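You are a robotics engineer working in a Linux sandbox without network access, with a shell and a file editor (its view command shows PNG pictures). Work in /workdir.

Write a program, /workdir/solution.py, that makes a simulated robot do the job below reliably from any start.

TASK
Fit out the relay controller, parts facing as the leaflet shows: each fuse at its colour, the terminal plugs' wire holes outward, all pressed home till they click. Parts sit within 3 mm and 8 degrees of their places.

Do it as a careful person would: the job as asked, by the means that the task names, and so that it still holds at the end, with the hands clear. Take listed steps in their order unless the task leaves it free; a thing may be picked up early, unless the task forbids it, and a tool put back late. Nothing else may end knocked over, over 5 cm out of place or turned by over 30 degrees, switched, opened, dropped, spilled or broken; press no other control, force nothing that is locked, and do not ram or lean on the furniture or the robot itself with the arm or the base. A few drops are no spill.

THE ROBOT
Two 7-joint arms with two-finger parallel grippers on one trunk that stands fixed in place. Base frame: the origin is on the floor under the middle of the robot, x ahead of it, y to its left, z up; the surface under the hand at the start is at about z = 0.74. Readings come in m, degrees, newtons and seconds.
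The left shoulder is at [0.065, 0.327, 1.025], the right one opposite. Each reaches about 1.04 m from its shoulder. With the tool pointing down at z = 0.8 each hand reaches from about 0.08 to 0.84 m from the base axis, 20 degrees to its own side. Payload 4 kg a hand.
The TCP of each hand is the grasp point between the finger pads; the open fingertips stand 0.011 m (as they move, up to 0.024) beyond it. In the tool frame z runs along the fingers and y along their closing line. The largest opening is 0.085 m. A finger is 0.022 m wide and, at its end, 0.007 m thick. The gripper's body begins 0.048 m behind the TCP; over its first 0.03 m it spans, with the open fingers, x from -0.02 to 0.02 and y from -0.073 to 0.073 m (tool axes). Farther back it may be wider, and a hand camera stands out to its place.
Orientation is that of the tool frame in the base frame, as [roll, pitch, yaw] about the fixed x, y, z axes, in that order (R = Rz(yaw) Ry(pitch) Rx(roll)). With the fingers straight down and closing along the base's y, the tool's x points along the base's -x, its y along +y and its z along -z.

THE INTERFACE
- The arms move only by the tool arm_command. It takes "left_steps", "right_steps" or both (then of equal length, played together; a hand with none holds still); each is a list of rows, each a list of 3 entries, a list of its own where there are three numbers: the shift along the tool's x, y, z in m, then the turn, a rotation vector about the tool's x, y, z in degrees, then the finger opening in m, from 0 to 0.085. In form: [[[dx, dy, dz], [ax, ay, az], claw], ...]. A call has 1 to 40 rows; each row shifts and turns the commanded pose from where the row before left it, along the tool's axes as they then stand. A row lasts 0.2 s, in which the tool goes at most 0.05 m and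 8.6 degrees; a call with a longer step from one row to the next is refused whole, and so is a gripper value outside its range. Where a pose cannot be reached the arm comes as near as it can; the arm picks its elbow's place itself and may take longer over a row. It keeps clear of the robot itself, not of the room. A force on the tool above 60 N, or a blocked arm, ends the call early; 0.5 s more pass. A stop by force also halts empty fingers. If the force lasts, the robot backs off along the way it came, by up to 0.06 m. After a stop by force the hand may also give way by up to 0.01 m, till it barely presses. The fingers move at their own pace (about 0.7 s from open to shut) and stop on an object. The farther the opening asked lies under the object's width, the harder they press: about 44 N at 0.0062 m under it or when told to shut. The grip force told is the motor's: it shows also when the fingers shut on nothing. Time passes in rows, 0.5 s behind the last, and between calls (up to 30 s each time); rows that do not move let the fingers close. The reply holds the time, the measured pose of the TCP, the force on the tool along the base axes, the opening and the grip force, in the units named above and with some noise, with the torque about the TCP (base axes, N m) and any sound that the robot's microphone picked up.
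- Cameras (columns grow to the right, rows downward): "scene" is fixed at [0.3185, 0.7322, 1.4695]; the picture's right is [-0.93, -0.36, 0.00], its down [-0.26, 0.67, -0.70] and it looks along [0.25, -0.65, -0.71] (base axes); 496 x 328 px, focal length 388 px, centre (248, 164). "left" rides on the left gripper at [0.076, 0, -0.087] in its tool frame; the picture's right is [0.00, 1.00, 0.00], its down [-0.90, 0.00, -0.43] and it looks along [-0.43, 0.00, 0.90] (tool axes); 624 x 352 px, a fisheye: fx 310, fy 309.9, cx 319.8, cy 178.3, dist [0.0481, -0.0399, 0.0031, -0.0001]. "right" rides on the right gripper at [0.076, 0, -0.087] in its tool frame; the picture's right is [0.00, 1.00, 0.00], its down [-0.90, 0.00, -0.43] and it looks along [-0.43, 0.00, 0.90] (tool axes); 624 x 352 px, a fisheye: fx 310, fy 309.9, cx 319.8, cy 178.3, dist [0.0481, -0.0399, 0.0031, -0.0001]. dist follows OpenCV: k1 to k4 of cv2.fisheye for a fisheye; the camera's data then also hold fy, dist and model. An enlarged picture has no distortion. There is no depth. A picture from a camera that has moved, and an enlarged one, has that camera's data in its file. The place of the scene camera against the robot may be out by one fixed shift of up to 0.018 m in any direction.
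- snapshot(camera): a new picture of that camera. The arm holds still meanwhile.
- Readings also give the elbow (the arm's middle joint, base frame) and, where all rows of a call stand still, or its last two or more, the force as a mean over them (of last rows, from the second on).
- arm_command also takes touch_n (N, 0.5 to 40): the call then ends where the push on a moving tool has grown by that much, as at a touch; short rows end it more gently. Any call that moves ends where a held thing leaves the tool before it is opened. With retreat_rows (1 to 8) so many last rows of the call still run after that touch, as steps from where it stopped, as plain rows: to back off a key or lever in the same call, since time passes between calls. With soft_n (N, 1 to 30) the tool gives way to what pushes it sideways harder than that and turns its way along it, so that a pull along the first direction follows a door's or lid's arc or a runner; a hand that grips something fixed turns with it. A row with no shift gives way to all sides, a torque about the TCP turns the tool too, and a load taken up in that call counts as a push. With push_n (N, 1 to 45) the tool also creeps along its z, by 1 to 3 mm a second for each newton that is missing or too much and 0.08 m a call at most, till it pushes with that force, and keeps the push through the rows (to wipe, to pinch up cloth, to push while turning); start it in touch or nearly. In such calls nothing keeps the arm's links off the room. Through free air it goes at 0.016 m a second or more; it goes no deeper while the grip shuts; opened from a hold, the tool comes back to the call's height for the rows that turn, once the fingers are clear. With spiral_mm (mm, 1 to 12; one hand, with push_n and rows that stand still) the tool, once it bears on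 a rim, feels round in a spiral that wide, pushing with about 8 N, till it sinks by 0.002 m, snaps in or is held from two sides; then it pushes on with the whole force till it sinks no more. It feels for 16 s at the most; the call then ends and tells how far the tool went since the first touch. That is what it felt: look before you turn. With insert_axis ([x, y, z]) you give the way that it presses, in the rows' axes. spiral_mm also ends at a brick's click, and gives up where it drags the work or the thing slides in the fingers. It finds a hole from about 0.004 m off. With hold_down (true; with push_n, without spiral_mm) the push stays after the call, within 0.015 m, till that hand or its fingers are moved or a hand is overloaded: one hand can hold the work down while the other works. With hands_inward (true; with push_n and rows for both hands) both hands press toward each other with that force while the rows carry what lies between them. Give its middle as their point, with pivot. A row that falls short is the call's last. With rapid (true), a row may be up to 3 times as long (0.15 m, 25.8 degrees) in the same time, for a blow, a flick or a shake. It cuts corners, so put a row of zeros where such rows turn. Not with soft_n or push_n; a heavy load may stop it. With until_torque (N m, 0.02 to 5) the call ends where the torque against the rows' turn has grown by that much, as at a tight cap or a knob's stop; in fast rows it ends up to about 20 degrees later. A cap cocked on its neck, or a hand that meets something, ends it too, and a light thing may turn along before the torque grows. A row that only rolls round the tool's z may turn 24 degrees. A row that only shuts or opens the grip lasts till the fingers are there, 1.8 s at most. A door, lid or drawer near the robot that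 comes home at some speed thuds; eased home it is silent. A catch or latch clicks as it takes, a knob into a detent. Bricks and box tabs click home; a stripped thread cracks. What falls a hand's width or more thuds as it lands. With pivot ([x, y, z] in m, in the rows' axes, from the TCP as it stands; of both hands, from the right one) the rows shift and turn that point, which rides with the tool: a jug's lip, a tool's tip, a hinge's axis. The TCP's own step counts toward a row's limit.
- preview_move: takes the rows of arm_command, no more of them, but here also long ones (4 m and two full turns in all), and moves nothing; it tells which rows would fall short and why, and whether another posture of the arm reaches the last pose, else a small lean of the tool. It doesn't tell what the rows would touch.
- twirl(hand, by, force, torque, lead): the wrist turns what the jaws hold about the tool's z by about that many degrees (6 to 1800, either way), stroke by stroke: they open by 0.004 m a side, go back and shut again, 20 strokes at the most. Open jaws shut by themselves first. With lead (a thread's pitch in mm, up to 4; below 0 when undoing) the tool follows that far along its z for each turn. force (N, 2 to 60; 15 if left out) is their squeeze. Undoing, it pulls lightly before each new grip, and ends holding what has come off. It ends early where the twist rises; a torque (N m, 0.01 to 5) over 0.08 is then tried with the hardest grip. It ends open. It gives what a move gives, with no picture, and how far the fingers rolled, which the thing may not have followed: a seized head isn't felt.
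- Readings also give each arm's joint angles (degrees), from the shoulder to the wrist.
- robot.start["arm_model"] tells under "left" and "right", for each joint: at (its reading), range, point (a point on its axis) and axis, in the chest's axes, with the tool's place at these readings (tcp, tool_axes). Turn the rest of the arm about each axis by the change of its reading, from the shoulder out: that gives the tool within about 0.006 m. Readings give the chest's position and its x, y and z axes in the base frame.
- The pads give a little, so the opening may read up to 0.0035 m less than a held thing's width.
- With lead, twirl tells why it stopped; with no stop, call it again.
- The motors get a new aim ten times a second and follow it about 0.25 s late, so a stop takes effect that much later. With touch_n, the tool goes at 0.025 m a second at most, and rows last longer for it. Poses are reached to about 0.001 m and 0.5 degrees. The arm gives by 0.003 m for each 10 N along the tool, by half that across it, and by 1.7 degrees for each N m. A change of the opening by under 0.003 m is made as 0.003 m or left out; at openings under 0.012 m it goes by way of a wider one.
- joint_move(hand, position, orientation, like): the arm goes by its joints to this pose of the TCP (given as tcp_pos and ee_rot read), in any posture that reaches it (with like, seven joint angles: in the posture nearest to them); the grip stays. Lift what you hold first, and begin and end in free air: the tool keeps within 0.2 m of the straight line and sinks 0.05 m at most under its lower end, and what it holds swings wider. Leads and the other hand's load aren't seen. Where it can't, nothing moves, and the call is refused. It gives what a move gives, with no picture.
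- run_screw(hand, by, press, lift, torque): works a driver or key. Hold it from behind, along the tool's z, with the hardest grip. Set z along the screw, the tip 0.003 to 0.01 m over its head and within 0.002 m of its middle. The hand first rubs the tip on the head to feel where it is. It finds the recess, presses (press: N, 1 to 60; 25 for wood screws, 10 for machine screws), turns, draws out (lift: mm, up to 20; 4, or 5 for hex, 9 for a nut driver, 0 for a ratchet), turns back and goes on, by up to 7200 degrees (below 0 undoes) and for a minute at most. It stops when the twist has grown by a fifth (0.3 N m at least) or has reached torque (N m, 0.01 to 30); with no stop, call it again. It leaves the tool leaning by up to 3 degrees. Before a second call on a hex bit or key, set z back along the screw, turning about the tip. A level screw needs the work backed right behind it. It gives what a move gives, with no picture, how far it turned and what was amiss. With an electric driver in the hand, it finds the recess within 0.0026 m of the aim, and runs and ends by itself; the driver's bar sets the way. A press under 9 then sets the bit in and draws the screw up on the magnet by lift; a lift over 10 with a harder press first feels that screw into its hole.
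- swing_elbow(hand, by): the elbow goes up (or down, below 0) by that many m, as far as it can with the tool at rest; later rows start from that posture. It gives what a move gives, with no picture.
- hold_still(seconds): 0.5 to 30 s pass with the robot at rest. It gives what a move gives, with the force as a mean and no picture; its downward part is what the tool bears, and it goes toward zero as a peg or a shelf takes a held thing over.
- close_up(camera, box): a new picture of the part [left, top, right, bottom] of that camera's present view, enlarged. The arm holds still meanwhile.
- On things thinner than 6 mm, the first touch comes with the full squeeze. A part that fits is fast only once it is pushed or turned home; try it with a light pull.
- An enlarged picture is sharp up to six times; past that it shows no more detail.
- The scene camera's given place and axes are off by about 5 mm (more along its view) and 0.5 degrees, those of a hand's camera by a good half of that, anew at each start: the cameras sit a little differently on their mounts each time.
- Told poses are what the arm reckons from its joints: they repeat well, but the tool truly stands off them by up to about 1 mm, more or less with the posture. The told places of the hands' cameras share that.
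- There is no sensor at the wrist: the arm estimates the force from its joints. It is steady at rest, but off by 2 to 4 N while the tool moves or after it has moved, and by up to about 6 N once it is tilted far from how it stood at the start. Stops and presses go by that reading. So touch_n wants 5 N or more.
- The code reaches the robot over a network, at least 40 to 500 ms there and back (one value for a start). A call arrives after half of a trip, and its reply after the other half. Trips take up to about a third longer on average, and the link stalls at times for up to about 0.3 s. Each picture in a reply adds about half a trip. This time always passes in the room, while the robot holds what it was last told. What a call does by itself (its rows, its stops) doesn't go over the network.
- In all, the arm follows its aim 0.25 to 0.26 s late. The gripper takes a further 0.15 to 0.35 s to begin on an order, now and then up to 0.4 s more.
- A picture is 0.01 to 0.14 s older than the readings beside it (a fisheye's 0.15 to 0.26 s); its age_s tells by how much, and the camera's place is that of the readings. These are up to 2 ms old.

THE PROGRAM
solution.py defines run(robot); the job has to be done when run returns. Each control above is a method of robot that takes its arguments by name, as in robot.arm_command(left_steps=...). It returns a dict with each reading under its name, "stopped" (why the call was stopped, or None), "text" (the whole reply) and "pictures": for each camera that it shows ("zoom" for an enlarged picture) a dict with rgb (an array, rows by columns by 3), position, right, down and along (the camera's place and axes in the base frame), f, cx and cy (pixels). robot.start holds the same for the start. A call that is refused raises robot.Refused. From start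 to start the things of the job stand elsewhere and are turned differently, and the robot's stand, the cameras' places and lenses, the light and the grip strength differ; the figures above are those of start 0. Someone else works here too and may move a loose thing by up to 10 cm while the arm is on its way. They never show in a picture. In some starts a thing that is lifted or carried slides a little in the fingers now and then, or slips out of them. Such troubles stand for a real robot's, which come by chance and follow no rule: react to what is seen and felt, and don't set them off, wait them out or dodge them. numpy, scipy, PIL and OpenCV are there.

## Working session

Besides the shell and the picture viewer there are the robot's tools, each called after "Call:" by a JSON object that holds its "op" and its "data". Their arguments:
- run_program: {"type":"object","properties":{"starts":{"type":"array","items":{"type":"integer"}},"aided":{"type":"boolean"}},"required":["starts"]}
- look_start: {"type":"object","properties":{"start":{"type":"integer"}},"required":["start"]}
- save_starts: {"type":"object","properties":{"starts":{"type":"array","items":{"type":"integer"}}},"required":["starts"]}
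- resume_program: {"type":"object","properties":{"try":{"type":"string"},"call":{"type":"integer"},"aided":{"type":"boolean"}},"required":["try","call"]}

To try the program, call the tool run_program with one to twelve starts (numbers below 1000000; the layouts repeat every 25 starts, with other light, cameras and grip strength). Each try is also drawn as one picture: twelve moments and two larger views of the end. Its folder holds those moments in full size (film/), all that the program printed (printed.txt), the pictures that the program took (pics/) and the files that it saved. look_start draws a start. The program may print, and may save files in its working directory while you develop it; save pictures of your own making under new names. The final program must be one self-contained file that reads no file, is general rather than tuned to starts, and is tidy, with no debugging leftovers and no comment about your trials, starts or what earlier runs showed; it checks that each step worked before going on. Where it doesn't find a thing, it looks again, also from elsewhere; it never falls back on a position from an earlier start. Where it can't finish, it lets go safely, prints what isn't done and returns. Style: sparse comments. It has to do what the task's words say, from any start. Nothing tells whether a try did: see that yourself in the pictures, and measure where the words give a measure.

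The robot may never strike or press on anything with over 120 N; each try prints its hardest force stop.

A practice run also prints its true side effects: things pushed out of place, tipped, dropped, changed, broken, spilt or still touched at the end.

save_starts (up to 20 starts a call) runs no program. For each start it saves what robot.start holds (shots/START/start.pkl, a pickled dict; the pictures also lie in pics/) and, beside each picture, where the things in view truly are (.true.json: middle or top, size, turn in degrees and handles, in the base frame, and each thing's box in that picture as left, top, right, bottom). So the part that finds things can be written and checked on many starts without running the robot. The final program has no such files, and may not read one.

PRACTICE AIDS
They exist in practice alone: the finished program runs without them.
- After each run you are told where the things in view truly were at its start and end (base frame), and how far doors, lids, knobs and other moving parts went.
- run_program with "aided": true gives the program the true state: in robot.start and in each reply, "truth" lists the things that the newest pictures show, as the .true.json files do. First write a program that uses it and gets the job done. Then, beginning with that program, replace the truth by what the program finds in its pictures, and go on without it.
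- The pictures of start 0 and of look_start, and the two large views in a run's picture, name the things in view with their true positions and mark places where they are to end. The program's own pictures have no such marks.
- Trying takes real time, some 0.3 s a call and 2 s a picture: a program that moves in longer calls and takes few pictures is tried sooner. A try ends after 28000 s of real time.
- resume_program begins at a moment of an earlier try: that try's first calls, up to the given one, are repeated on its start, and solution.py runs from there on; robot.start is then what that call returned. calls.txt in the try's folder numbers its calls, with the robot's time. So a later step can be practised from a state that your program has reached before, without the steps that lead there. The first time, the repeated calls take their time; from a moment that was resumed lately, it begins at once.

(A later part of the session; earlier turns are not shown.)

```bash
cd /workdir && cat src/a_head.py src/b_kin.py src/c_shapes.py src/d_things.py
```

```text
"""Fits fuses, terminal plugs, modules, knob and relays to the relay controller."""
from functools import cache, cached_property

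import cv2
import numpy as np
from scipy import ndimage
from scipy.optimize import linear_sum_assignment
from scipy.spatial import ConvexHull, KDTree
from scipy.spatial.transform import Rotation

MM = 0.001
HANDS = ("left", "right")
EX, EY, EZ = np.eye(3)
TABLE = 0.74

# Each stuff's colour, how much its brightness varies and how glossy it is.
PALETTE = {
    "mat": ((130, 155, 168), 0.3, 0.0), "grey": ((140, 139, 135), 0.3, 0.0), "black": ((36, 36, 36), 0.5, 0.1),
    "paper": ((200, 192, 175), 0.2, 0.0), "metal": ((175, 175, 172), 0.5, 0.5), "laminate": ((32, 96, 50), 0.3, 0.4),
    "red": ((160, 42, 36), 0.45, 0.2), "blue": ((45, 78, 150), 0.5, 0.15), "yellow": ((205, 170, 35), 0.45, 0.2),
    "green": ((55, 150, 72), 0.35, 0.2), "orange": ((200, 102, 28), 0.35, 0.2), "purple": ((88, 42, 128), 0.35, 0.2),
    "olive": ((135, 150, 90), 0.3, 0.5), "brass": ((105, 88, 42), 0.45, 0.3),
}
STUFFS = list(PALETTE)


def vec(*v):
    return np.array(v, float)


def unit(v):
    return v / (np.linalg.norm(v, axis=-1, keepdims=True) + 1e-12)


def rot(axis, degrees):
    x, y, z = unit(np.asarray(axis, float))
    k = np.array([[0, -z, y], [z, 0, -x], [-y, x, 0]])
    a = np.radians(degrees)
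    return np.eye(3) + np.sin(a) * k + (1 - np.cos(a)) * (k @ k)


def rotvec(R):
    return Rotation.from_matrix(R).as_rotvec()


def from_rotvec(v):
    return rot(v, np.degrees(np.linalg.norm(v)))


def angle(R):
    return float(np.degrees(np.arccos(np.clip((np.trace(R) - 1) / 2, -1, 1))))


def wrap(degrees):
    return (degrees + 180) % 360 - 180


def heading(v):
    return float(np.degrees(np.arctan2(v[1], v[0])))


def pose(R=None, p=(0, 0, 0)):
    T = np.eye(4)
    if R is not None:
        T[:3, :3] = R
    T[:3, 3] = p
    return T


def inv(T):
    return pose(T[:3, :3].T, -T[:3, :3].T @ T[:3, 3])


def apply(T, points):
    return np.asarray(points) @ T[:3, :3].T + T[:3, 3]


def shifted(T, by):
    return pose(T[:3, :3], T[:3, 3] + by)


def gap(A, B):
    """Distance and angle between two poses."""
    return float(np.linalg.norm(A[:3, 3] - B[:3, 3])), angle(A[:3, :3].T @ B[:3, :3])


def blend(A, B, share):
    turn = from_rotvec(share * rotvec(A[:3, :3].T @ B[:3, :3]))
    return pose(A[:3, :3] @ turn, A[:3, 3] + share * (B[:3, 3] - A[:3, 3]))


def toward(a, b):
    """The smallest turn that takes direction a to direction b."""
    axis = np.cross(a, b)
    if np.linalg.norm(axis) < 1e-6:
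        axis = np.cross(a, np.eye(3)[np.abs(a).argmin()])
    return rot(axis, np.degrees(np.arccos(np.clip(unit(a) @ unit(b), -1, 1))))


def downward(yaw=0.0, lean=0.0, roll=0.0):
    """Tool axes, fingers down; at yaw 0 the camera is on the robot's side and lean points the fingers ahead."""
    return rot(EZ, yaw) @ rot(EY, -lean) @ rot(EX, roll) @ np.diag([-1.0, 1.0, -1.0])


# ---------------------------------------------------------------- arm kinematics

class Kinematics:
    def __init__(self, model, chest):
        self.limits = np.array(model["range"], float)
        self.axes = np.array([unit(np.array(a)) for a in model["axis"]]) @ chest[:3, :3].T
        self.points = apply(chest, model["point"])
        self.tool = chest @ pose(np.array(model["tool_axes"]).T, model["tcp"])
        self.tool, self.points, self.axes = self.chain(-np.array(model["at"]))
        self.tool[:3, :3] = Rotation.from_matrix(self.tool[:3, :3]).as_matrix()
        self.signs = np.sign(self.axes.sum(1))
        z = self.points[:, 2]
        self.shoulder = vec(*self.points[0, :2], z[1])
        self.upper, self.fore, self.hand = z[3] - z[1], z[5] - z[3], self.tool[2, 3] - z[5]
        self.side = np.sign(self.shoulder[1])

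    def chain(self, q):
        """Tool pose, joint places and joint axes."""
        R, t = np.eye(3), np.zeros(3)
        points, axes = np.empty((7, 3)), np.empty((7, 3))
        for i in range(7):
            points[i], axes[i] = R @ self.points[i] + t, R @ self.axes[i]
            Q = rot(self.axes[i], q[i])
            t = t + R @ (self.points[i] - Q @ self.points[i])
            R = R @ Q
        return pose(R, t) @ self.tool, points, axes

    def refine(self, T, q):
        q = np.array(q, float)
        for _ in range(14):
            now, points, axes = self.chain(q)
            error = np.r_[T[:3, 3] - now[:3, 3], 0.3 * rotvec(T[:3, :3] @ now[:3, :3].T)]
            if np.abs(error).max() < 5e-5:
                return q
            J = np.vstack([np.cross(axes, now[:3, 3] - points).T, 0.3 * axes.T])
            step = np.degrees(J.T @ np.linalg.solve(J @ J.T + 1e-5 * np.eye(6), error))
            q += step * min(1.0, 20 / np.abs(step).max())
        return None

    def strain(self, q):
        """Cost of standing near a joint's end or near a singular posture."""
        q = np.atleast_2d(q)
        room = np.minimum(q - self.limits[:, 0], self.limits[:, 1] - q)
        cost = (np.maximum(0, 1 - room / vec(30, 20, 30, 22, 30, 18, 25)) ** 2).sum(1) * 6
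        cost += 3 * np.maximum(0, 1 - np.abs(q[:, 5]) / 25) ** 2 + 2 * np.maximum(0, 1 - np.abs(q[:, 1]) / 18) ** 2
        return np.where(room.min(1) < 4, np.inf, cost)

    def rough(self, T):
        """Elbow-up postures of an arm without link offsets, with their costs."""
        reach = T[:3, 3] - self.hand * T[:3, 2] - self.shoulder
        d = np.linalg.norm(reach)
        if not 0.2 < d < self.upper + self.fore - 0.003:
            return np.zeros((0, 7)), np.zeros(0)
        ahead = reach / d
        up = unit(EZ - ahead * ahead[2])
        swivel = np.radians(np.arange(-30, 71, 10.0))
        along = (self.upper ** 2 - self.fore ** 2 + d * d) / (2 * d)
        out = np.outer(np.cos(swivel), up) + np.outer(np.sin(swivel), self.side * np.cross(up, ahead))
        elbow = along * ahead + np.sqrt(max(self.upper ** 2 - along ** 2, 0)) * out

        def aim(v):
            a = np.stack([np.arctan2(v[:, 1], v[:, 0]), np.arctan2(np.hypot(v[:, 0], v[:, 1]), v[:, 2])], 1)
            return a, Rotation.from_euler("ZY", a).as_matrix()
        a12, R2 = aim(elbow)
        a34, R4 = aim(np.einsum("nji,nj->ni", R2, reach - elbow))
        M = np.transpose(R2 @ R4, (0, 2, 1)) @ T[:3, :3] @ self.tool[:3, :3].T
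        a56, R6 = aim(M[:, :, 2])
        M = np.transpose(R6, (0, 2, 1)) @ M
        q = np.degrees(np.hstack([a12, a34, a56, np.arctan2(M[:, 1, :1], M[:, 0, :1])]))
        flipped = q * vec(1, 1, 1, 1, 1, -1, 1) + vec(0, 0, 0, 0, 180, 0, 180)
        q = wrap(np.vstack([q, flipped]) * self.signs)
        low = np.maximum(0, 0.10 - elbow[:, 2]) * 30
        cost = self.strain(q) + np.tile(((np.degrees(swivel) - 15) / 35) ** 2 + low, 2) + (q[:, 4] / 130) ** 2
        return q, cost

    def cost(self, T):
        costs = self.rough(T)[1]
        return float(costs.min()) if len(costs) else np.inf

    def solve(self, T, near=None, then=()):
        """A comfortable posture at T from which the poses in 'then' can be followed."""
        q, cost = self.rough(T)
        if near is not None and len(q):
            cost = cost + (np.abs(q - near) / 200).sum(1)
        best = (np.inf, None)
        for i in np.argsort(cost)[:6]:
            if cost[i] > best[0] or not np.isfinite(cost[i]):
                break
            exact = last = self.refine(T, q[i])
            total, before = cost[i], T
            for goal in (T, *then):
                steps = 1 + int(max(np.array(gap(before, goal)) / (0.08, 25)))
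                for k in range(steps):
                    last = None if last is None else self.refine(blend(before, goal, (k + 1) / steps), last)
                total += np.inf if last is None else 0.5 * self.strain(last)[0]
                before = goal
            if total < best[0]:
                best = (total, exact)
        return best[1]



# ---------------------------------------------------------------- shapes

def block(stuff, size, z, at=(0, 0), bevel=0.0):
    """A box, or with one number for its size an upright cylinder, in mm; without thickness it is a mark."""
    half = np.broadcast_to(size, 2) / 2
    return stuff, MM * np.array([[*(at - half), z[0]], [*(at + half), z[-1]]]), np.isscalar(size), bevel * MM


def slabs(origins, directions, boxes):
    """Where each ray enters and leaves each box, axis by axis."""
    slope = 1 / np.where(np.abs(directions) < 1e-9, 1e-9, directions)[:, None]
    origins = np.broadcast_to(origins, directions.shape)[:, None]
    a, b = (boxes[:, 0] - origins) * slope, (boxes[:, 1] - origins) * slope
    return np.minimum(a, b), np.maximum(a, b)


def hidden(points, eye, screens):
    """Which points lie behind the screens, each a pose with its boxes."""
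    out = np.zeros(len(points), bool)
    for T, boxes in screens:
        local = apply(inv(T), points)
        enter, leave = slabs(local, apply(inv(T), eye) - local, boxes)
        out |= (np.maximum(enter.max(2), 0) < np.minimum(leave.min(2), 1)).any(1)
    return out


def corners(boxes):
    pick = np.array([[i, j, k] for i in (0, 1) for j in (0, 1) for k in (0, 1)])
    return boxes[:, pick, np.arange(3)]


def spaced(lo, hi, step):
    return np.linspace(lo, hi, 1 + int(np.ceil((hi - lo) / step - 1e-6)))


def grid(*axes):
    return np.stack(np.meshgrid(*axes, indexing="ij"), -1)


def box_skin(box, step):
    """Points all over a box, with their normals."""
    points, normals = [], []
    for k in range(3):
        for side in (0, 1):
            face = grid(*(box[side, i:i + 1] if i == k else spaced(*box[:, i], step) for i in range(3))).reshape(-1, 3)
            points.append(face)
            normals.append(np.tile(np.eye(3)[k] * (2 * side - 1), (len(face), 1)))
    return np.vstack(points), np.vstack(normals)


class Shape:
    """Blocks, with points along their edges."""

    def __init__(self, blocks, spacing=1.0):
        stuffs, self.boxes, self.round, bevels = (np.array(c) for c in zip(*blocks))
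        self.stuffs = np.array([STUFFS.index(s) for s in stuffs])
        self.solid = (self.boxes[:, 1] > self.boxes[:, 0]).all(1)
        self.lo, self.hi = self.boxes[:, 0].min(0), self.boxes[:, 1].max(0)
        self.middle, self.reach = (self.lo + self.hi) / 2, np.linalg.norm(self.hi - self.lo) / 2
        sizes = self.boxes[:, 1] - self.boxes[:, 0]
        trim = np.minimum(0.1 * MM + 0.45 * bevels[:, None], sizes / 3) + 0.15 * sizes * np.outer(self.round, EX + EY)
        self.cores = (self.boxes + np.stack([trim, -trim], 1))[self.solid]
        lines = []
        for box, is_round, bevel in zip(self.boxes, self.round, bevels):
            lines += (self.cylinder_lines if is_round else self.box_lines)(box.mean(0), (box[1] - box[0]) / 2, bevel)
        start, end, n1, n2, bevel, flank = (np.array(c) for c in zip(*lines))
        lengths = np.linalg.norm(end - start, axis=1)
        counts = np.maximum(1, lengths / (spacing * MM)).astype(int)
        line = np.repeat(np.arange(len(counts)), counts)
        share = np.concatenate([(np.arange(n) + 0.75) / (n + 0.5) for n in counts])[:, None]
        points, directions = start[line] + share * (end - start)[line], ((end - start) / lengths[:, None])[line]
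        self.edges = points, directions, n1[line], n2[line], bevel[line], flank[line]
        self.skins = {}

    def box_lines(self, centre, half, bevel):
        lines, half = [], half - bevel
        face = (half == 0) * np.sign(centre - self.boxes[0].mean(0))
        for k in np.flatnonzero(half):
            d, a, b = np.roll(np.eye(3), -k, 0)
            for n1, n2 in ((a, b), (-a, -b)) + (() if face.any() else ((a, -b), (-a, b))):
                mid = centre + half * (n1 + n2)
                lines.append((mid - half * d, mid + half * d, *((face, face) if face.any() else (n1, n2)), bevel, 0))
        return lines

    def cylinder_lines(self, centre, half, bevel):
        lines = [(centre - half * EZ, centre + half * EZ, EX, EX, half[0], s) for s in (1, -1) if half[2]]
        for a in np.linspace(0, 2 * np.pi, int(np.clip(half[0] * 5000, 8, 48)), endpoint=False):
            out = vec(np.cos(a), np.sin(a), 0)
            for up in (EZ, -EZ) if half[2] else (EZ * np.sign(centre - self.boxes[0].mean(0)),):
                mid, along = centre + (half - bevel) * (out + up), np.cross(EZ, out) * 0.2 * MM
                lines.append((mid - along, mid + along, out if half[2] else up, up, bevel, 0))
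        return lines

    def outline(self, eye):
        """The edge points that face the eye, their directions, and which are mere creases."""
        p, d, n1, n2, bevel, flank = self.edges
        sight = unit(eye - p)
        c1, c2 = (sight * n1).sum(1), (sight * n2).sum(1)
        across = unit(np.cross(d, sight))
        across *= np.where(flank != 0, flank, np.sign((across * (n1 + n2)).sum(1)))[:, None]
        crease = (np.minimum(c1, c2) > 0) & (flank == 0)
        p = p + bevel[:, None] * np.where(crease[:, None], (n1 + n2) * 0.7071, across)
        facing = (flank != 0) | np.where(crease, np.minimum(c1, c2) > 0.12, np.maximum(c1, c2) > 0.02)
        i = np.flatnonzero(facing & (np.abs((d * sight).sum(1)) < 0.97))
        i = i[~hidden(p[i], eye, [(np.eye(4), self.cores)])]
        return p[i], d[i], crease[i] & (n1 != n2).any(1)[i]

    def cast(self, origins, directions):
        """How far each ray goes and which stuff it meets; -1 for none."""
        boxes = self.boxes + np.outer(~self.solid, (-2e-5, 2e-5))[:, :, None]
        enter, leave = slabs(origins, directions, boxes)
        for i in np.flatnonzero(self.round):
            o, d = (origins - boxes[i].mean(0))[..., :2], directions[:, :2]
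            a, b = (d * d).sum(1) + 1e-12, (o * d).sum(1)
            root = b * b - a * ((o * o).sum(-1) - (np.ptp(boxes[i, :, 0]) / 2) ** 2)
            half = np.where(root > 0, np.sqrt(np.abs(root)), -1.0)
            enter[:, i, :2], leave[:, i, :2] = ((-b - half) / a)[:, None], ((half - b) / a)[:, None]
        way = np.where(enter.max(2) < leave.min(2), enter.max(2), np.inf)
        return way.min(1), np.where(np.isfinite(way.min(1)), self.stuffs[way.argmin(1)], -1)

    def skin(self, step):
        """Points all over the outside, their normals and their stuffs."""
        if step not in self.skins:
            pieces = []
            for i in np.flatnonzero(self.solid):
                box = self.boxes[i]
                p, n = box_skin(box, step)
                if self.round[i]:
                    out = (p - box.mean(0)) * (EX + EY)
                    p = p - out + unit(out) * np.abs(out).max(1, keepdims=True)
                    n = np.where(n[:, 2:] == 0, unit(out), n)
                outside = self.depth(p + n * 1e-4, self.cores - vec(1, -1)[:, None] * 1e-4) <= 0
                pieces.append((p[outside], n[outside], np.full(outside.sum(), self.stuffs[i])))
            self.skins[step] = [np.concatenate(c) for c in zip(*pieces)]
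        return self.skins[step]

    def depth(self, points, boxes=None, sole=0.0):
        """How deep the points lie in a block, counted from its sides or top; below 0 outside."""
        boxes = self.boxes[self.solid] if boxes is None else boxes
        over = points[:, None] - boxes[:, 0]
        over[..., 2] = np.where(over[..., 2] > -sole, np.inf, over[..., 2])
        return np.minimum(over, boxes[:, 1] - points[:, None]).min(2).max(1)


# ---------------------------------------------------------------- the parts and the furniture

class Kind:
    """A sort of part; its origin is where it rests on its socket, z up."""

    def __init__(self, blocks, turns=(0,), spacing=0.7, stands=True, handles=()):
        self.shape, self.turns, self.stands = Shape(blocks, spacing), [pose(rot(EZ, a)) for a in turns], stands
        self.handles = handles
        self.closings = [*(rot(EZ, a)[:, 0] for a in range(0, 180, 30 if self.shape.round[0] else 90)), EZ]
        self.stuffs = np.unique(self.shape.stuffs)
        self.telling = [self.shape.stuffs[0], *(k for k in self.stuffs if STUFFS[k] == "olive")]
        self.cell = self.shape.reach / 9
        self.entry = -self.shape.lo[2] or 10.5 * MM

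    @cached_property
    def hull(self):
        points = self.shape.skin(2.5 * MM)[0]
        return points[ConvexHull(points).vertices]

    @cached_property
    def body(self):
        points = self.shape.skin(4 * MM)[0]
        return points[points[:, 2] > -1e-6]

    @cached_property
    def rests(self):
        """The part's directions that can point up while it lies still."""
        boxes = self.shape.boxes
        centre = np.average(boxes.mean(1), 0, np.prod(boxes[:, 1] - boxes[:, 0], 1))
        ups = [EZ]
        for up in -ConvexHull(self.hull).equations[:, :3]:
            heights = self.hull @ up
            feet = ((self.hull - centre) @ toward(EZ, up))[heights < heights.min() + 0.2 * MM, :2]
            stands = ConvexHull(feet, qhull_options="QJ").equations[:, 2].max() < -0.3 * MM
            if stands and (np.array(ups) @ up).max() < 0.999:
                ups.append(up)
        return np.array(ups)

    @cached_property
    def templates(self):
        """Lines of sight all round, and for each the share of every stuff in a grid of cells."""
        k = np.arange(240) + 0.5
        z, a = 1 - k / 120, k * 2.39996
        sights = np.stack([np.sqrt(1 - z * z) * np.cos(a), np.sqrt(1 - z * z) * np.sin(a), z], 1)
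        frames = np.array([toward(EZ, s) for s in sights])
        steps = (np.arange(38) - 18.5) * self.cell / 2
        rays = grid(steps, steps, [-0.1]).reshape(-1, 3)
        met = np.array([self.shape.cast(self.shape.middle + rays @ F.T, np.tile(F[:, 2], (len(rays), 1)))[1] for F in frames])
        shares = (met.reshape(-1, 19, 2, 19, 2, 1) == self.stuffs).mean((2, 4), dtype=np.float32)
        return frames, shares.reshape(len(frames), -1)

    @cached_property
    def area(self):
        return self.templates[1].sum(1).mean() * self.cell ** 2

    def unrest(self, T):
        """How unlikely the part is to lie that way on a bare table: high, or on its head."""
        def height(up):
            return self.shape.middle @ up - (self.hull @ up).min()
        return 15 * (height(T[2, :3]) - min(map(height, self.rests))) + 0.08 * (T[2, 2] < -0.5)

    def apart(self, A, B):
        """Distance and angle between two poses, alike turns of the part not counted."""
        return (np.linalg.norm(apply(A, self.shape.middle) - apply(B, self.shape.middle)),
                min(gap(A @ S, B)[1] for S in self.turns))


def module(colour, size, *blocks):
    return Kind([block(colour, size, (0, 1.6), bevel=0.2), block("black", (20, 8), (-9, 0)), *blocks],
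                handles=[2 + i for i, (_, box, *_) in enumerate(blocks) if np.ptp(box[:, 2]) > 5 * MM])


FUSE_COLOURS = ("red", "blue", "yellow", "green")
PARTS = {f"{c} fuse": Kind([block(c, (18.4, 4.9), (0, 10.3), bevel=0.4), block(c, (19.1, 5.3), (10.3, 12.4), bevel=0.4),
                            *(block("metal", (5.3, 0.9), (-6.5, 0), (x, 0)) for x in (-4.7, 4.7))], (0, 180), 0.5, False)
         for c in FUSE_COLOURS}
PARTS["plug"] = Kind([block("green", (21.1, 12.5), (0, 14), bevel=0.5), block("green", (19, 7), (-8, 0), bevel=0.4),
                      *(block("metal", 3.6, (14,), (x, 0.4)) for x in (-7.5, -2.5, 2.5, 7.5)),
                      *(block("black", (3.6, 0), (2.5, 9.5), (x, -6.25)) for x in (-7.5, -2.5, 2.5, 7.5))], spacing=0.6)
PARTS["display module"] = module("blue", (48, 30), block("black", (44, 20), (1.6, 9.5), (0, -3), 0.3),
                                 block("olive", (39, 15), (9.5,), (0, -3)), block("metal", (22, 3), (1.6, 5.4), (0, 11), 0.3))
PARTS["control module"] = module("purple", (50, 28), block("metal", (20.2, 20.2), (1.6, 9.4), (-13, 0), 0.3),
                                 block("black", (14, 12), (1.6, 2.8), (12, 0)))
PARTS["radio module"] = module("red", (30, 28), block("metal", (18.2, 20.2), (1.6, 9.6), (-3, 0), 0.3),
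                               block("orange", 5, (1.6, 20), (11, 9), 0.3))
PARTS["knob"] = Kind([block("metal", 19, (0, 11), bevel=0.2), block("metal", 18, (11, 15.7), bevel=1),
                      block("metal", 13, (15.7,)), block("black", 6.5, (0,))], range(0, 360, 15))
PARTS["relay"] = Kind([block("orange", (21, 27), (3, 31), bevel=1), block("black", (21, 26.7), (0, 3), bevel=0.3),
                       *(block("brass", (4.9, 1.3), (-9, 0), (x, y)) for x in (-5.2, 5.2) for y in (-7, 7))], (0, 180))

# The board's origin is the middle of its top; its plugs' side is -y.
COLUMNS = (-98, -57, -16, 25)
MODULE_PLACES = {"display module": (86, 46), "control module": (86, -2), "radio module": (68, -50)}
BOARD_HEIGHT = 12.6 * MM
BOARD = Shape([
    block("laminate", (249.6, 149.6), (-1.6, 0)), block("grey", (283, 160), (-12.6, -9.6)),
    *(block("black", (25, 31), (0, 11), (x, 38), 0.5) for x in COLUMNS),
    *(block("black", (24, 10), (0, 8.5), (x, -10), 0.5) for x in COLUMNS),
    *(block("paper", (22.4, 7.3), (0,), (x, -23)) for x in COLUMNS),
    *(block("green", (25.6, 13.5), (0, 10), (x, -54), 0.3) for x in COLUMNS),
    *(block("laminate", (20.7, 8.8), (10,), (x, -54)) for x in COLUMNS),
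    *(block("black", (26.4, 14.5), (0, 10), at, 0.3) for at in MODULE_PLACES.values()),
    block("metal", (13, 13), (0, 5.8), (108, -50)), block("metal", 6, (5.8, 19.5), (108, -50))], 2)
RACKS = [Shape([block("grey", (196, width), (0, height), bevel=0.3),
                *(block("black", pocket, (height,), (x, 0)) for x in places)], 2)
         for width, height, pocket, places in (
             (29, 11.5, (15.8, 2), (-72, -24, 24, 72)), (33, 13, (20.8, 8.8), (-72, -24, 24, 72)),
             (42.5, 14.5, (17.2, 16), (-72, -24, 24, 72)), (48.6, 13.5, (21.7, 9.9), (-67, 6, 71)))]
LEAFLET = Shape([block("paper", (420, 297), (-2, 0), (0, 148.5))], 4)
LEAFLET_FOOT = Shape([block("paper", (420, 195), (0, 1), (0, 97.5))], 4)
LEAFLET_SLOPE = pose(rot(EX, 60))


def places(colours):
    """Name and pose on the board of every part, in the leaflet's order."""
    rows = [*((f"{c} fuse", x, -10, 8.5) for c, x in zip(colours, COLUMNS)), *(("plug", x, -54, 10) for x in COLUMNS),
            *((name, *at, 10) for name, at in MODULE_PLACES.items()), ("knob", 108, -50, 9), *(("relay", x, 38, 11) for x in COLUMNS)]
    return [(name, pose(p=vec(*at) * MM)) for name, *at in rows]
```

```bash
cd /workdir && cat src/h_parts.py src/i_plan.py; cat rec.py mk.sh
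```

```text
# ---------------------------------------------------------------- finding the parts

def near(solids, point, reach):
    def within(T, shape):
        local = apply(inv(T), point)
        return np.linalg.norm(local - np.clip(local, shape.lo, shape.hi)) < reach
    return [solid for solid in solids if within(*solid)]


def screens_of(solids):
    return [(T, shape.cores) for T, shape in solids]


def sunk(points, solids):
    """How deep each point lies in the solids."""
    return np.max([np.full(len(points), -1.0), *(shape.depth(apply(inv(T), points), sole=2 * MM) for T, shape in solids)], 0)


def aligned(T, shape, view):
    """The pose, shifted over the table to where this view shows the shape."""
    def prior(_):
        return lambda P: np.r_[(P[:3, 3] - T[:3, 3]) / (vec(1, 1, 0.05) * MM), rotvec(P[:3, :3] @ T[:3, :3].T) / (1e-4, 1e-4, 2e-3)]
    if view.shows(view.project(apply(T, shape.edges[0]))).sum() < 80:
        return T
    return refine(shape, T, [view], prior, (6, 3.5, 2, 1.2))


class Sight:
    """What a view shows that the known solids do not explain; paper may show any colour."""

    def __init__(self, view, solids):
        self.view, self.solids = view, []
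        self.allowed = np.zeros((*(view.size[::-1] // 2 + 1).astype(int), 2), np.uint8)
        self.paint(view.screens, [[-1] * len(boxes) for _, boxes in view.screens])
        self.learn(solids)

    def learn(self, solids):
        solids = [(T if shape is LEAFLET else aligned(T, shape, self.view), shape) for T, shape in solids]
        self.paint([(T, shape.boxes) for T, shape in solids], [shape.stuffs for _, shape in solids])
        self.solids += solids

    def paint(self, screens, stuffs):
        view = self.view
        masks = np.zeros((len(STUFFS) + 1, *self.allowed.shape[:2]), np.uint8)
        masks[STUFFS.index("mat")] = 1
        for (T, boxes), layers in zip(screens, stuffs):
            for points, k in zip(apply(T, corners(boxes + vec(-1, 1)[:, None] * 1.2 * MM)), layers):
                if apply(inv(view.T), points)[:, 2].max() > 0.02:
                    cv2.fillConvexPoly(masks[k], cv2.convexHull((view.project(points) / 2).round().astype(np.int32)), 1)
        masks[:-1] |= masks[STUFFS.index("paper")]
        self.allowed |= np.packbits(masks, 0).transpose(1, 2, 0)

    def odds(self, uv):
        """How much likelier each stuff is than the backdrop, from -1 to 1."""
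        allowed = np.unpackbits(sample(self.allowed, uv / 2, cv2.INTER_NEAREST), -1)[..., :len(STUFFS) + 1] > 0
        stuffs = self.view.stuffs(uv)
        backdrop = np.where(allowed[..., :-1], stuffs, -9).max(-1, keepdims=True)
        return np.tanh((stuffs - backdrop) / 3) * (self.view.shows(uv, 0) & ~allowed[..., -1])[..., None]

    def seeds(self, names):
        """Spots that have the colours of these parts: strength, name and place."""
        view = self.view
        pitch = 1.5 * MM * view.scale(view.on_level(view.size / 2, TABLE))
        uv = grid(np.arange(0, view.size[0], pitch), np.arange(0, view.size[1], pitch))
        odds, found = np.maximum(self.odds(uv), 0), []
        strange = (ndimage.uniform_filter(odds.max(-1), 3) > 0.35).astype(np.uint8)
        odds[cv2.dilate(cv2.erode(strange, np.ones((37, 37))), np.ones((43, 43))) > 0] = 0
        for name in names:
            kind = PARTS[name]
            layer = ndimage.gaussian_filter(odds[..., kind.telling].max(-1), np.sqrt(kind.area) / (9 * MM))
            at = np.argwhere((layer > 0.15) & (layer == ndimage.maximum_filter(layer, int(kind.shape.reach / MM))))
            ring = np.array([rot(EZ, a)[:2, 0] for a in range(0, 360, 30)]) * kind.shape.reach / (1.2 * MM)
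            around = np.sort(sample(layer, (at[:, None] + ring)[..., ::-1]), 1)[:, -4:].mean(1)
            found += [(s, name, view.on_level(p * pitch, TABLE + 0.01))
                      for s, p in zip(layer[tuple(at.T)] - around, at) if s > 0.15]
        return found

    def guesses(self, kind, point):
        """Poses whose templates fit about that point, best first, each with its score and whether it lies flat."""
        view, (frames, shares) = self.view, kind.templates
        F = toward(EZ, unit(point - view.eye))
        steps = (np.arange(83) - 41) * kind.cell / 2
        fine = self.odds(view.project(point + grid(steps, steps, [0])[:, :, 0] @ F.T))[..., kind.stuffs]
        fine = cv2.GaussianBlur(fine.astype(np.float32), (0, 0), 0.6)
        cells = grid(*[np.arange(-14, 15) * 2.0] * 2, [0])[:, :, 0]
        turns, middles, scores = [], [], []
        for roll in (rot(EZ, a) for a in range(0, 360, 12)):
            patch = sample(fine, (cells @ roll.T)[..., 1::-1] + 41).reshape(29, 29, -1)
            windows = np.lib.stride_tricks.sliding_window_view(patch, (19, 19, len(kind.stuffs)))
            fits = windows.reshape(121, -1) @ shares.T
            turns.append(F @ roll @ frames.transpose(0, 2, 1))
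            middles.append(point + cells[9:20, 9:20].reshape(-1, 3)[fits.argmax(0)] @ (F @ roll).T * kind.cell / 2)
            scores.append(fits.max(0) * kind.cell ** 2 / kind.area)
        turns, middles, scores = (np.concatenate(c) for c in (turns, middles, scores))
        nearness = turns[:, 2] @ kind.rests.T
        guesses = []
        for flat, count in ((True, 5), (False, 2)):
            left = np.where((nearness.max(1) > 0.98) == flat, scores, -np.inf)
            for _ in range(count):
                i = left.argmax()
                R = toward(turns[i] @ kind.rests[nearness[i].argmax()], EZ) @ turns[i] if flat else turns[i]
                if left[i] > max(0.6 * scores.max(), 0.1):
                    guesses.append((scores[i], pose(R, middles[i] - R @ kind.shape.middle), flat))
                for S in kind.turns:
                    left[(turns * (turns[i] @ S[:3, :3])).sum((1, 2)) > 2.6] = -np.inf
        return sorted(guesses, key=lambda g: -g[0])

    def colour_fit(self, kind, T, screens):
        """How well the colours bear out the part at that pose and end at its outline, 1 at best."""
        eye, middle = self.view.eye, apply(T, kind.shape.middle)
        steps = (np.arange(38) - 18.5) * kind.cell * 0.6
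        rays = unit(middle - eye + grid(steps, steps, [0]).reshape(-1, 3) @ toward(EZ, middle - eye).T)
        way, stuff = kind.shape.cast(apply(inv(T), eye), rays @ T[:3, :3])
        odds = self.odds(self.view.project(eye + rays))
        seen = np.flatnonzero(stuff >= 0)
        seen = seen[~hidden(eye + rays[seen] * way[seen, None], eye, screens + self.view.screens)]
        off = ndimage.distance_transform_edt((stuff < 0).reshape(38, 38)).ravel()
        around = np.maximum(odds[(off > 1) & (off < 5)], 0)
        spill = np.maximum(around[:, kind.telling].max(1), 0.6 * around[:, kind.stuffs].max(1))
        return (odds[seen, stuff[seen]].sum() - spill.sum()) / (len(seen) + 12)

    def score(self, kind, T, screens):
        return self.colour_fit(kind, T, screens) + Edges(kind.shape, T, self.view, 0.8 * MM, screens).match()


def settle(kind, T, eye, solids):
    """Slides the pose along the line of sight to its lowest clear place; the tenon may be sunk in furniture."""
    way = eye - apply(T, kind.shape.middle)
    way /= way[2]
    T = shifted(T, way * (TABLE - apply(T, kind.hull)[:, 2].min()))
    body = apply(T, kind.body)
    lift = 0.0
    while lift < 0.04 and (depth := sunk(body + lift * way, solids).max()) > 1.3 * MM:
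        lift += max(depth - 1.2 * MM, 0.7 * MM)
    depth = sunk(body + lift * way, solids).max()
    if depth > 0 and sunk(body + (lift + depth) * way, solids).max() < 0.1 * MM:
        lift += depth
    return shifted(T, lift * way)


def fit_part(kind, guesses, sights, expected=None):
    """The best of the guesses once laid on the pictures' edges: its score, near 2 at best, and its pose."""
    views, eye = [sight.view for sight in sights], sights[0].view.eye
    solids = near(sights[0].solids, apply(guesses[0][1], kind.shape.middle), kind.shape.reach + 0.02)
    screens = screens_of(solids)

    def leaning(T):
        return sunk(apply(T, kind.shape.skin(4 * MM)[0]), solids).max() > -2 * MM

    def tried(T, flat, reaches):
        def resting(now):
            height = apply(settle(kind, now, eye, solids), kind.shape.middle)[2]
            spread = MM * (2 if len(views) > 1 and leaning(now) else 0.15)
            up = kind.rests[(kind.rests @ now[2, :3]).argmax()]
            return lambda P: np.r_[(apply(P, kind.shape.middle)[2] - height) / spread, flat * P[:2, :3] @ up / 0.002]
        T = refine(kind.shape, T, views, resting, reaches, screens)
        doubt = 0.12 * (not flat) if leaning(T) else 0.3 * (not flat) + kind.unrest(T)
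        if expected is not None and np.less(kind.apart(T, expected), (6 * MM, 20)).all():
            doubt -= 0.15
        return np.mean([sight.score(kind, T, screens) for sight in sights]) - doubt, T, flat
    tries = sorted((tried(settle(kind, T, eye, solids), flat, (2.5, 1.6, 1)) for _, T, flat in guesses), key=lambda t: -t[0])
    tries = [tried(T, flat, (1.5, 1, 0.7)) for _, T, flat in tries[:2]] + [tried(tries[0][1], False, (2, 1.4, 1, 0.7))]
    return max(tries, key=lambda t: t[0])[:2]


def fit_held(kind, T, tool, sight):
    """Score and pose of a part between the pads, where it can only have slid and swung."""
    axis, anchor = T[:3, :3].T @ tool[:3, 1], apply(inv(T), apply(tool, fingertip(0.02) * EZ))

    def prior(_):
        def misfits(P):
            slid = (apply(P, anchor) - apply(T, anchor)) @ tool[:3, :3]
            return np.r_[slid / (vec(0.5, 0.15, 0.5) * MM), (P[:3, :3] @ axis) @ tool[:3, [0, 2]] / 0.002]
        return misfits

    def tried(P, reaches):
        P = refine(kind.shape, P, [sight.view], prior, reaches)
        distance, turn = kind.apart(P, T)
        return sight.score(kind, P, []) - 12 * distance - 0.003 * turn, P
    best = tried(T, (2, 1.2, 0.8, 0.5))
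    if best[0] < 1.3:
        pivot = pose(tool[:3, :3], apply(T, anchor))
        starts = (pivot @ pose(rot(EY, swing), MM * vec(x, 0, z)) @ inv(pivot) @ T
                  for swing in (-16, 0, 16) for x in (-4, 0, 4) for z in (-3, 0, 3, 6))
        other = max((tried(P, (2.5, 1.5)) for P in starts), key=lambda t: t[0])
        best = max(best, tried(other[1], (1.2, 0.8, 0.5)), key=lambda t: t[0])
    return best


def overlap(name, T, parts):
    """The share of the part's core that lies within the others, each a name with a pose."""
    shape = PARTS[name].shape
    core = apply(T, shape.skin(4 * MM)[0] * 0.7 + shape.middle * 0.3)
    return (sunk(core, [(P, PARTS[other].shape) for other, P in parts]) > 0).mean()


def candidates(sights, wanted):
    """Score, name and pose of whatever might be one of the wanted parts."""
    spots = []
    for strength, name, point, sight in sorted(((*seed, s) for s in sights for seed in s.seeds(set(wanted))), key=lambda s: -s[0]):
        uv, scale, reach = sight.view.project(point), sight.view.scale(point), PARTS[name].shape.reach
        entry = (strength ** 2 * scale * min(min(*uv, *(sight.view.size - uv)) / scale / reach + 0.01, 1.3), point, sight)
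        same = [entries for other, entries in spots if other == name and np.linalg.norm(entries[0][1] - point) < 0.9 * reach]
        same[0].append(entry) if same else spots.append((name, [entry]))
    for name in sorted(set(wanted)):
        kind, sure = PARTS[name], []
        queue = sorted((sorted(e, key=lambda e: -e[0]) for other, e in spots if other == name), key=lambda e: -e[0][0])
        for entries in queue[:wanted.count(name) + 8]:
            for _, point, sight in entries[:2]:
                guesses = sight.guesses(kind, point)
                if not guesses or overlap(name, guesses[0][1], sure) > 0.3:
                    break
                score, T = fit_part(kind, guesses, [sight])
                yield score, name, T
                if score > 1.35 and overlap(name, T, sure) < 0.1:
                    sure.append((name, T))
                if not 0.6 < score < 1.35:
                    break
            if len(sure) == wanted.count(name):
                break


def find_parts(sights, wanted):
    """Looks for the parts in the list, the large ones first; gives the name and pose of each that is found."""
    wanted, found = list(wanted), []
    for small in (False, True, None):
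        names, before = [name for name in wanted if small in (None, PARTS[name].area < 4e-4)], len(found)
        for score, name, T in sorted(candidates(sights, names), key=lambda c: -c[0]) if names else ():
            if score > 0.9 and name in wanted and overlap(name, T, found) < 0.1:
                found.append((name, T))
                wanted.remove(name)
        for sight in sights if wanted else ():
            sight.learn([(T, PARTS[name].shape) for name, T in found[before:]])
    return found


# ---------------------------------------------------------------- planning grips and moves

OFFSETS, DEPTHS = np.arange(-15, 15.1, 1.5) * MM, np.arange(-16, 20.1, 0.5) * MM
SLACKS = (3.2 * MM, 1.2 * MM)
EXTRA_MOVE = 3.0


def opening_for(width, slack):
    return width + 2 * slack + 3 * MM


def room(R, origin, offsets, width, slack, cloud):
    """How far past the origin the fingertips may go, for each offset along the tool's x."""
    half = opening_for(width, slack) / 2 / MM
    # From and to in x, from and to in |y|, and how far behind the fingertips: pads, bars, knuckles, links, body, camera.
    pieces = MM * np.array([(-11, 11, width / 2 / MM, half + 7.5, 0), (-7.5, 7.5, half, half + 13, 6), (-20, 20, 0, half + 20, 36),
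                            (-22, 22, 0, 75, 45), (-49, 49, 0, 49, 105), (26, 112, 0, 26, 91)])
    x, y, z = ((cloud - origin) @ R).T
    y, limit = np.abs(y), np.full(len(offsets), np.inf)
    for x0, x1, y0, y1, behind in pieces:
        low = origin[2] + np.minimum(R[2, 0] * (offsets + x0), R[2, 0] * (offsets + x1)) - abs(R[2, 1]) * y1
        limit = np.minimum(limit, (low - TABLE) / -R[2, 2] + behind)
        i = np.flatnonzero((y > y0 - slack) & (y < y1 + slack) & (z + behind < 0.03) & (np.abs(x - (x0 + x1) / 2) < (x1 - x0) / 2 + 0.02))
        if len(i):
            within = np.abs(x[i, None] - offsets - (x0 + x1) / 2) < (x1 - x0) / 2 + (slack if behind else 0.7 * slack)
            limit = np.minimum(limit, np.where(within, z[i, None], np.inf).min(0) + behind - 0.5 * MM)
    return limit


def cloud_about(point, solids):
    """Points on the solids that a gripper at that point might meet."""
    pieces = [np.zeros((0, 3))]
    for T, shape in near(solids, point, 0.4):
        for step, reach in ((8 * MM, 0.4), (2 * MM, 0.04)):
            if near([(T, shape)], point, reach):
                p, normals, _ = shape.skin(step if shape is not LEAFLET else 8 * MM)
                p = apply(T, p[normals @ T[2, :3] > -0.5])
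                off = np.linalg.norm((p - point)[:, :2], axis=1)
                pieces.append(p[(off < reach) & (p[:, 2] - TABLE > (off - 0.16) / 4)])
    return np.vstack(pieces)


def pinch(kind, R, handle, give):
    """Closing on that part of the skin: middle, width, and for each offset and depth how loose and how lopsided the hold is."""
    points, normals, _ = kind.shape.skin(MM)
    x, y, z = ((points - kind.shape.middle) @ R / MM).T
    lo, hi = y[handle].min(), y[handle].max()
    across = np.clip((10.8 - np.abs(x - OFFSETS[:, None] / MM)) / 2, 0, 1)
    patches = []
    for side in (handle & (y < lo + give) & (normals @ R[:, 1] < -0.3), handle & (y > hi - give) & (normals @ R[:, 1] > 0.3)):
        along = np.clip((DEPTHS / MM - z[side, None] - 0.2) / 2.5, 0, 1)
        n, mx, mz, square = ((across * m)[:, side] @ along + 1e-6 for m in (1, x, z, x * x + z * z))
        patches.append((n, mx / n, mz / n, np.sqrt(np.maximum(square / n - (mx / n) ** 2 - (mz / n) ** 2, 1e-3))))
    n, px, pz, radius = np.array(patches).transpose(1, 0, 2, 3)
    loose = 10 / n.min(0) + 2 / radius.min(0) + np.hypot(px[0] - px[1], pz[0] - pz[1]) / 3 + np.hypot(px.mean(0), pz.mean(0)) / 25
    in_way = ((y < lo - 0.6) | (y > hi + 0.6)) & (np.abs(x - OFFSETS[:, None] / MM) < 12.5)
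    deepest = np.minimum(np.where(in_way, z, np.inf).min(1) - 1.5, z.min() + 35)
    loose[(loose > 6) | (DEPTHS / MM > deepest[:, None])] = np.inf
    middle = kind.shape.middle + R[:, 1] * (lo + hi) / 2 * MM
    centre = middle / MM + px.mean(0)[..., None] * R[:, 0] + pz.mean(0)[..., None] * R[:, 2]
    return middle, (hi - lo) * MM, loose, np.linalg.norm(centre[..., :2], axis=-1) / radius.min(0) / 2


@cache
def grips(kind):
    """The ways to grip a part; those across its corners only serve to lift it aside."""
    points = kind.shape.skin(MM)[0]
    handles = [np.ones(len(points), bool), *(kind.shape.depth(points, kind.shape.boxes[[i]]) > -1e-5 for i in kind.handles)]
    choices = []
    for axis in kind.closings:
        first = -EX if axis[2] else -EZ
        choices += [(axis, rot(axis, lean) @ first, handle, 1.5 * bool(k))
                    for k, handle in enumerate(handles) for lean in range(0, 360, 10) if not k or not axis[2] and lean < 10]
        choices += [(rot(axis, yaw) @ first, z, handles[0], 8) for yaw in np.arange(1, 8) * 22.5 if yaw != 90 for z in (axis, -axis)]
    ways = []
    for y, z, handle, penalty in choices:
        R = np.stack([np.cross(y, z), y, z], 1)
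        middle, width, loose, lopsided = pinch(kind, R, handle, 3.5 if penalty > 2 else 0.6)
        loose, lopsided = (loose + penalty).astype(np.float32), (lopsided + (np.inf if penalty > 2 else 0)).astype(np.float32)
        ways += [(R, middle, width, loose, lopsided), (R * vec(-1, -1, 1), middle, width, loose[::-1], lopsided[::-1])]
    return ways


def lean_of(R):
    return np.degrees(np.arccos(np.clip(-R[2, 2], -1, 1)))


def tilt_of(T):
    return 180 - lean_of(T)


class Stance:
    """A part at rest in some place, or in its seat, and what each grip costs there."""

    def __init__(self, kind, T, cloud, seat=False):
        self.kind, self.T, self.cloud, self.seat = kind, T, cloud, seat
        self.costs, self.reaches = {}, {}

    def cost(self, way):
        """For each offset and depth; None if that way is out."""
        if way not in self.costs:
            R, middle, width, loose, lopsided = grips(self.kind)[way]
            R, cost = self.T[:3, :3] @ R, None
            if lean_of(R) < (52 if self.seat else 72) and abs(R[2, 1]) < (0.1 if self.seat else 0.6):
                spare = [room(R, apply(self.T, middle), OFFSETS, width, s, self.cloud)[:, None] - DEPTHS for s in SLACKS]
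                wide, tight = (np.where(s > 0, 0.5 * np.exp(-np.abs(s) / (1.2 * MM)), np.inf) for s in spare)
                cost = np.minimum(wide, tight + (0.3 if self.seat else 0.8)) + (lean_of(R) / (35 if self.seat else 60)) ** 2
                cost = (cost + (loose + lopsided if self.seat else loose / 2)).astype(np.float32)
            self.costs[way] = cost if cost is not None and np.isfinite(cost).any() else None
        return self.costs[way]

    def strain(self, arm, way):
        if (arm, way) not in self.reaches:
            R, middle = grips(self.kind)[way][:2]
            self.reaches[arm, way] = arm.strain(self.T @ pose(R, middle - 0.022 * R[:, 2]))
        return self.reaches[arm, way]


class Move:
    """One hand takes a part from one stance to another; grip is the tool's pose in the part's frame."""

    def __init__(self, cost, arm, way, source, goal):
        self.cost, self.arm, self.way, self.source, self.goal = cost, arm, way, source, goal
        R, middle, self.width, _, lopsided = grips(source.kind)[way]
        self.rough = not np.isfinite(lopsided).any()
        costs = source.cost(way) + goal.cost(way)
        i, k = np.unravel_index(costs.argmin(), costs.shape)
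        self.tips = pose(R, middle + R @ vec(OFFSETS[i], 0, DEPTHS[k]))
        self.grip = self.tips @ pose(p=-fingertip(self.width) * EZ)


def best_move(source, goals, arms, surcharge, bound=np.inf):
    """The cheapest move to one of the goals, each a stance with the cost of what must follow; None if there is none."""
    ways = [way for way in range(len(grips(source.kind))) if source.cost(way) is not None]
    ways = [way for way in ways if any(np.isfinite(source.strain(arm, way)) for arm in arms)]
    options = [((source.cost(way) + goal.cost(way)).min() + rest, way, goal)
               for goal, rest in goals if rest < bound for way in ways if goal.cost(way) is not None]
    best = None
    for cost, way, goal in sorted(options, key=lambda option: option[0]):
        if cost >= bound:
            break
        for arm in arms:
            total = cost + source.strain(arm, way) + surcharge(arm, source.T[:3, :3] @ grips(source.kind)[way][0])
            if total < bound and (total := total + goal.strain(arm, way)) < bound:
                bound, best = total, (arm, way, source, goal)
    return best and Move(bound, *best)


def free_spots(solids, wish, count):
    """Bare places on the table within reach of both hands, near the wished one."""
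    spots = grid(np.arange(0.34, 0.53, 0.02), np.arange(-0.3, 0.27, 0.02), [TABLE]).reshape(-1, 3)
    taken = np.vstack([apply(T, shape.skin(8 * MM)[0])[:, :2] for T, shape in solids])
    clear = KDTree(taken).query(spots[:, :2])[0]
    cost = np.where(clear > 0.045, np.linalg.norm(spots - wish, axis=1) - 6 * np.minimum(clear, 0.08), np.inf)
    chosen = []
    while len(chosen) < count and np.isfinite(cost.min()):
        chosen.append(spots[cost.argmin()])
        cost[np.linalg.norm(spots - chosen[-1], axis=1) < 0.12] = np.inf
    return chosen


def table_stances(kind, ups, spots, solids):
    stances = []
    for spot in spots:
        cloud = cloud_about(spot, solids)
        for R in (rot(EZ, yaw) @ toward(up, EZ) for up in ups for yaw in range(0, 360, 30)):
            low = vec(*(R @ kind.shape.middle)[:2], (kind.hull @ R[2]).min())
            stances.append(Stance(kind, pose(R, spot - low), cloud))
    return stances


def plan(kind, T, home, solids, arms, surcharge):
    """The first move on the cheapest way home, if need be by way of other rests on the table; with no home, just aside."""
    source = Stance(kind, T, cloud_about(apply(T, kind.shape.middle), solids))
    seats = []
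    if home is not None:
        cloud = cloud_about(home[:3, 3], solids)
        seats = [(Stance(kind, home @ S, cloud, True), 0) for S in kind.turns[::len(kind.turns) // 12 + 1]]
    best = best_move(source, seats, arms, surcharge)
    if best and best.cost < EXTRA_MOVE + 3:
        return best
    spots = free_spots(solids, vec(0.42, (T[1, 3] + (T if home is None else home)[1, 3]) / 2, TABLE), 2)
    standing = [(s, EXTRA_MOVE + 2.5) for s in table_stances(kind, [EZ] if kind.stands else [], spots, solids)]
    best = best_move(source, standing, arms, surcharge, best.cost if best else np.inf) or best
    if best and best.cost < 2 * EXTRA_MOVE + 7:
        return best
    ups = []
    for up in sorted(kind.rests[1:], key=lambda up: -up @ T[2, :3]):
        if up[2] > T[2, 2] - 0.3 and not any(apply(S, up) @ other > 0.99 for other in ups for S in kind.turns):
            ups.append(up)
    lying = []
    for stance in table_stances(kind, ups, spots, solids):
        if best_move(source, [(stance, 0)], arms, surcharge):
            onward = best_move(stance, seats + standing, arms, lambda *_: 0)
            lying.append((stance, EXTRA_MOVE + (onward.cost if onward else 30 - 10 * stance.T[2, 2])))
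    return best_move(source, lying, arms, surcharge, best.cost if best else np.inf) or best


# DEV recorder
import pickle as _pickle
class _Rec:
    def __init__(s, robot):
        s._r = robot; s.start = robot.start; s.Refused = robot.Refused; s._f = open('log.pkl', 'wb'); s._n = 0; s.truth = None
        s._put('start', {}, robot.start)
    def _put(s, name, k, o):
        if isinstance(o, dict):
            o = dict(o); o['pictures'] = {c: {a: b for a, b in p.items() if a != 'rgb'} for c, p in o.get('pictures', {}).items()}
        _pickle.dump((name, k, o), s._f); s._f.flush()
    def __getattr__(s, name):
        def call(**k):
            s._n += 1
            try: o = getattr(s._r, name)(**k)
            except s.Refused as e:
                s._put(name, k, str(e)); raise
            s.truth = o.get('truth') or getattr(s, '__dict__').get('truth')
            s._put(name, k, o); return o
        return call
_run = run
def run(robot):
    _run(_Rec(robot))
cd /workdir && cat src/*.py rec.py > solution.py && python3 -m py_compile solution.py && wc -l solution.py
```

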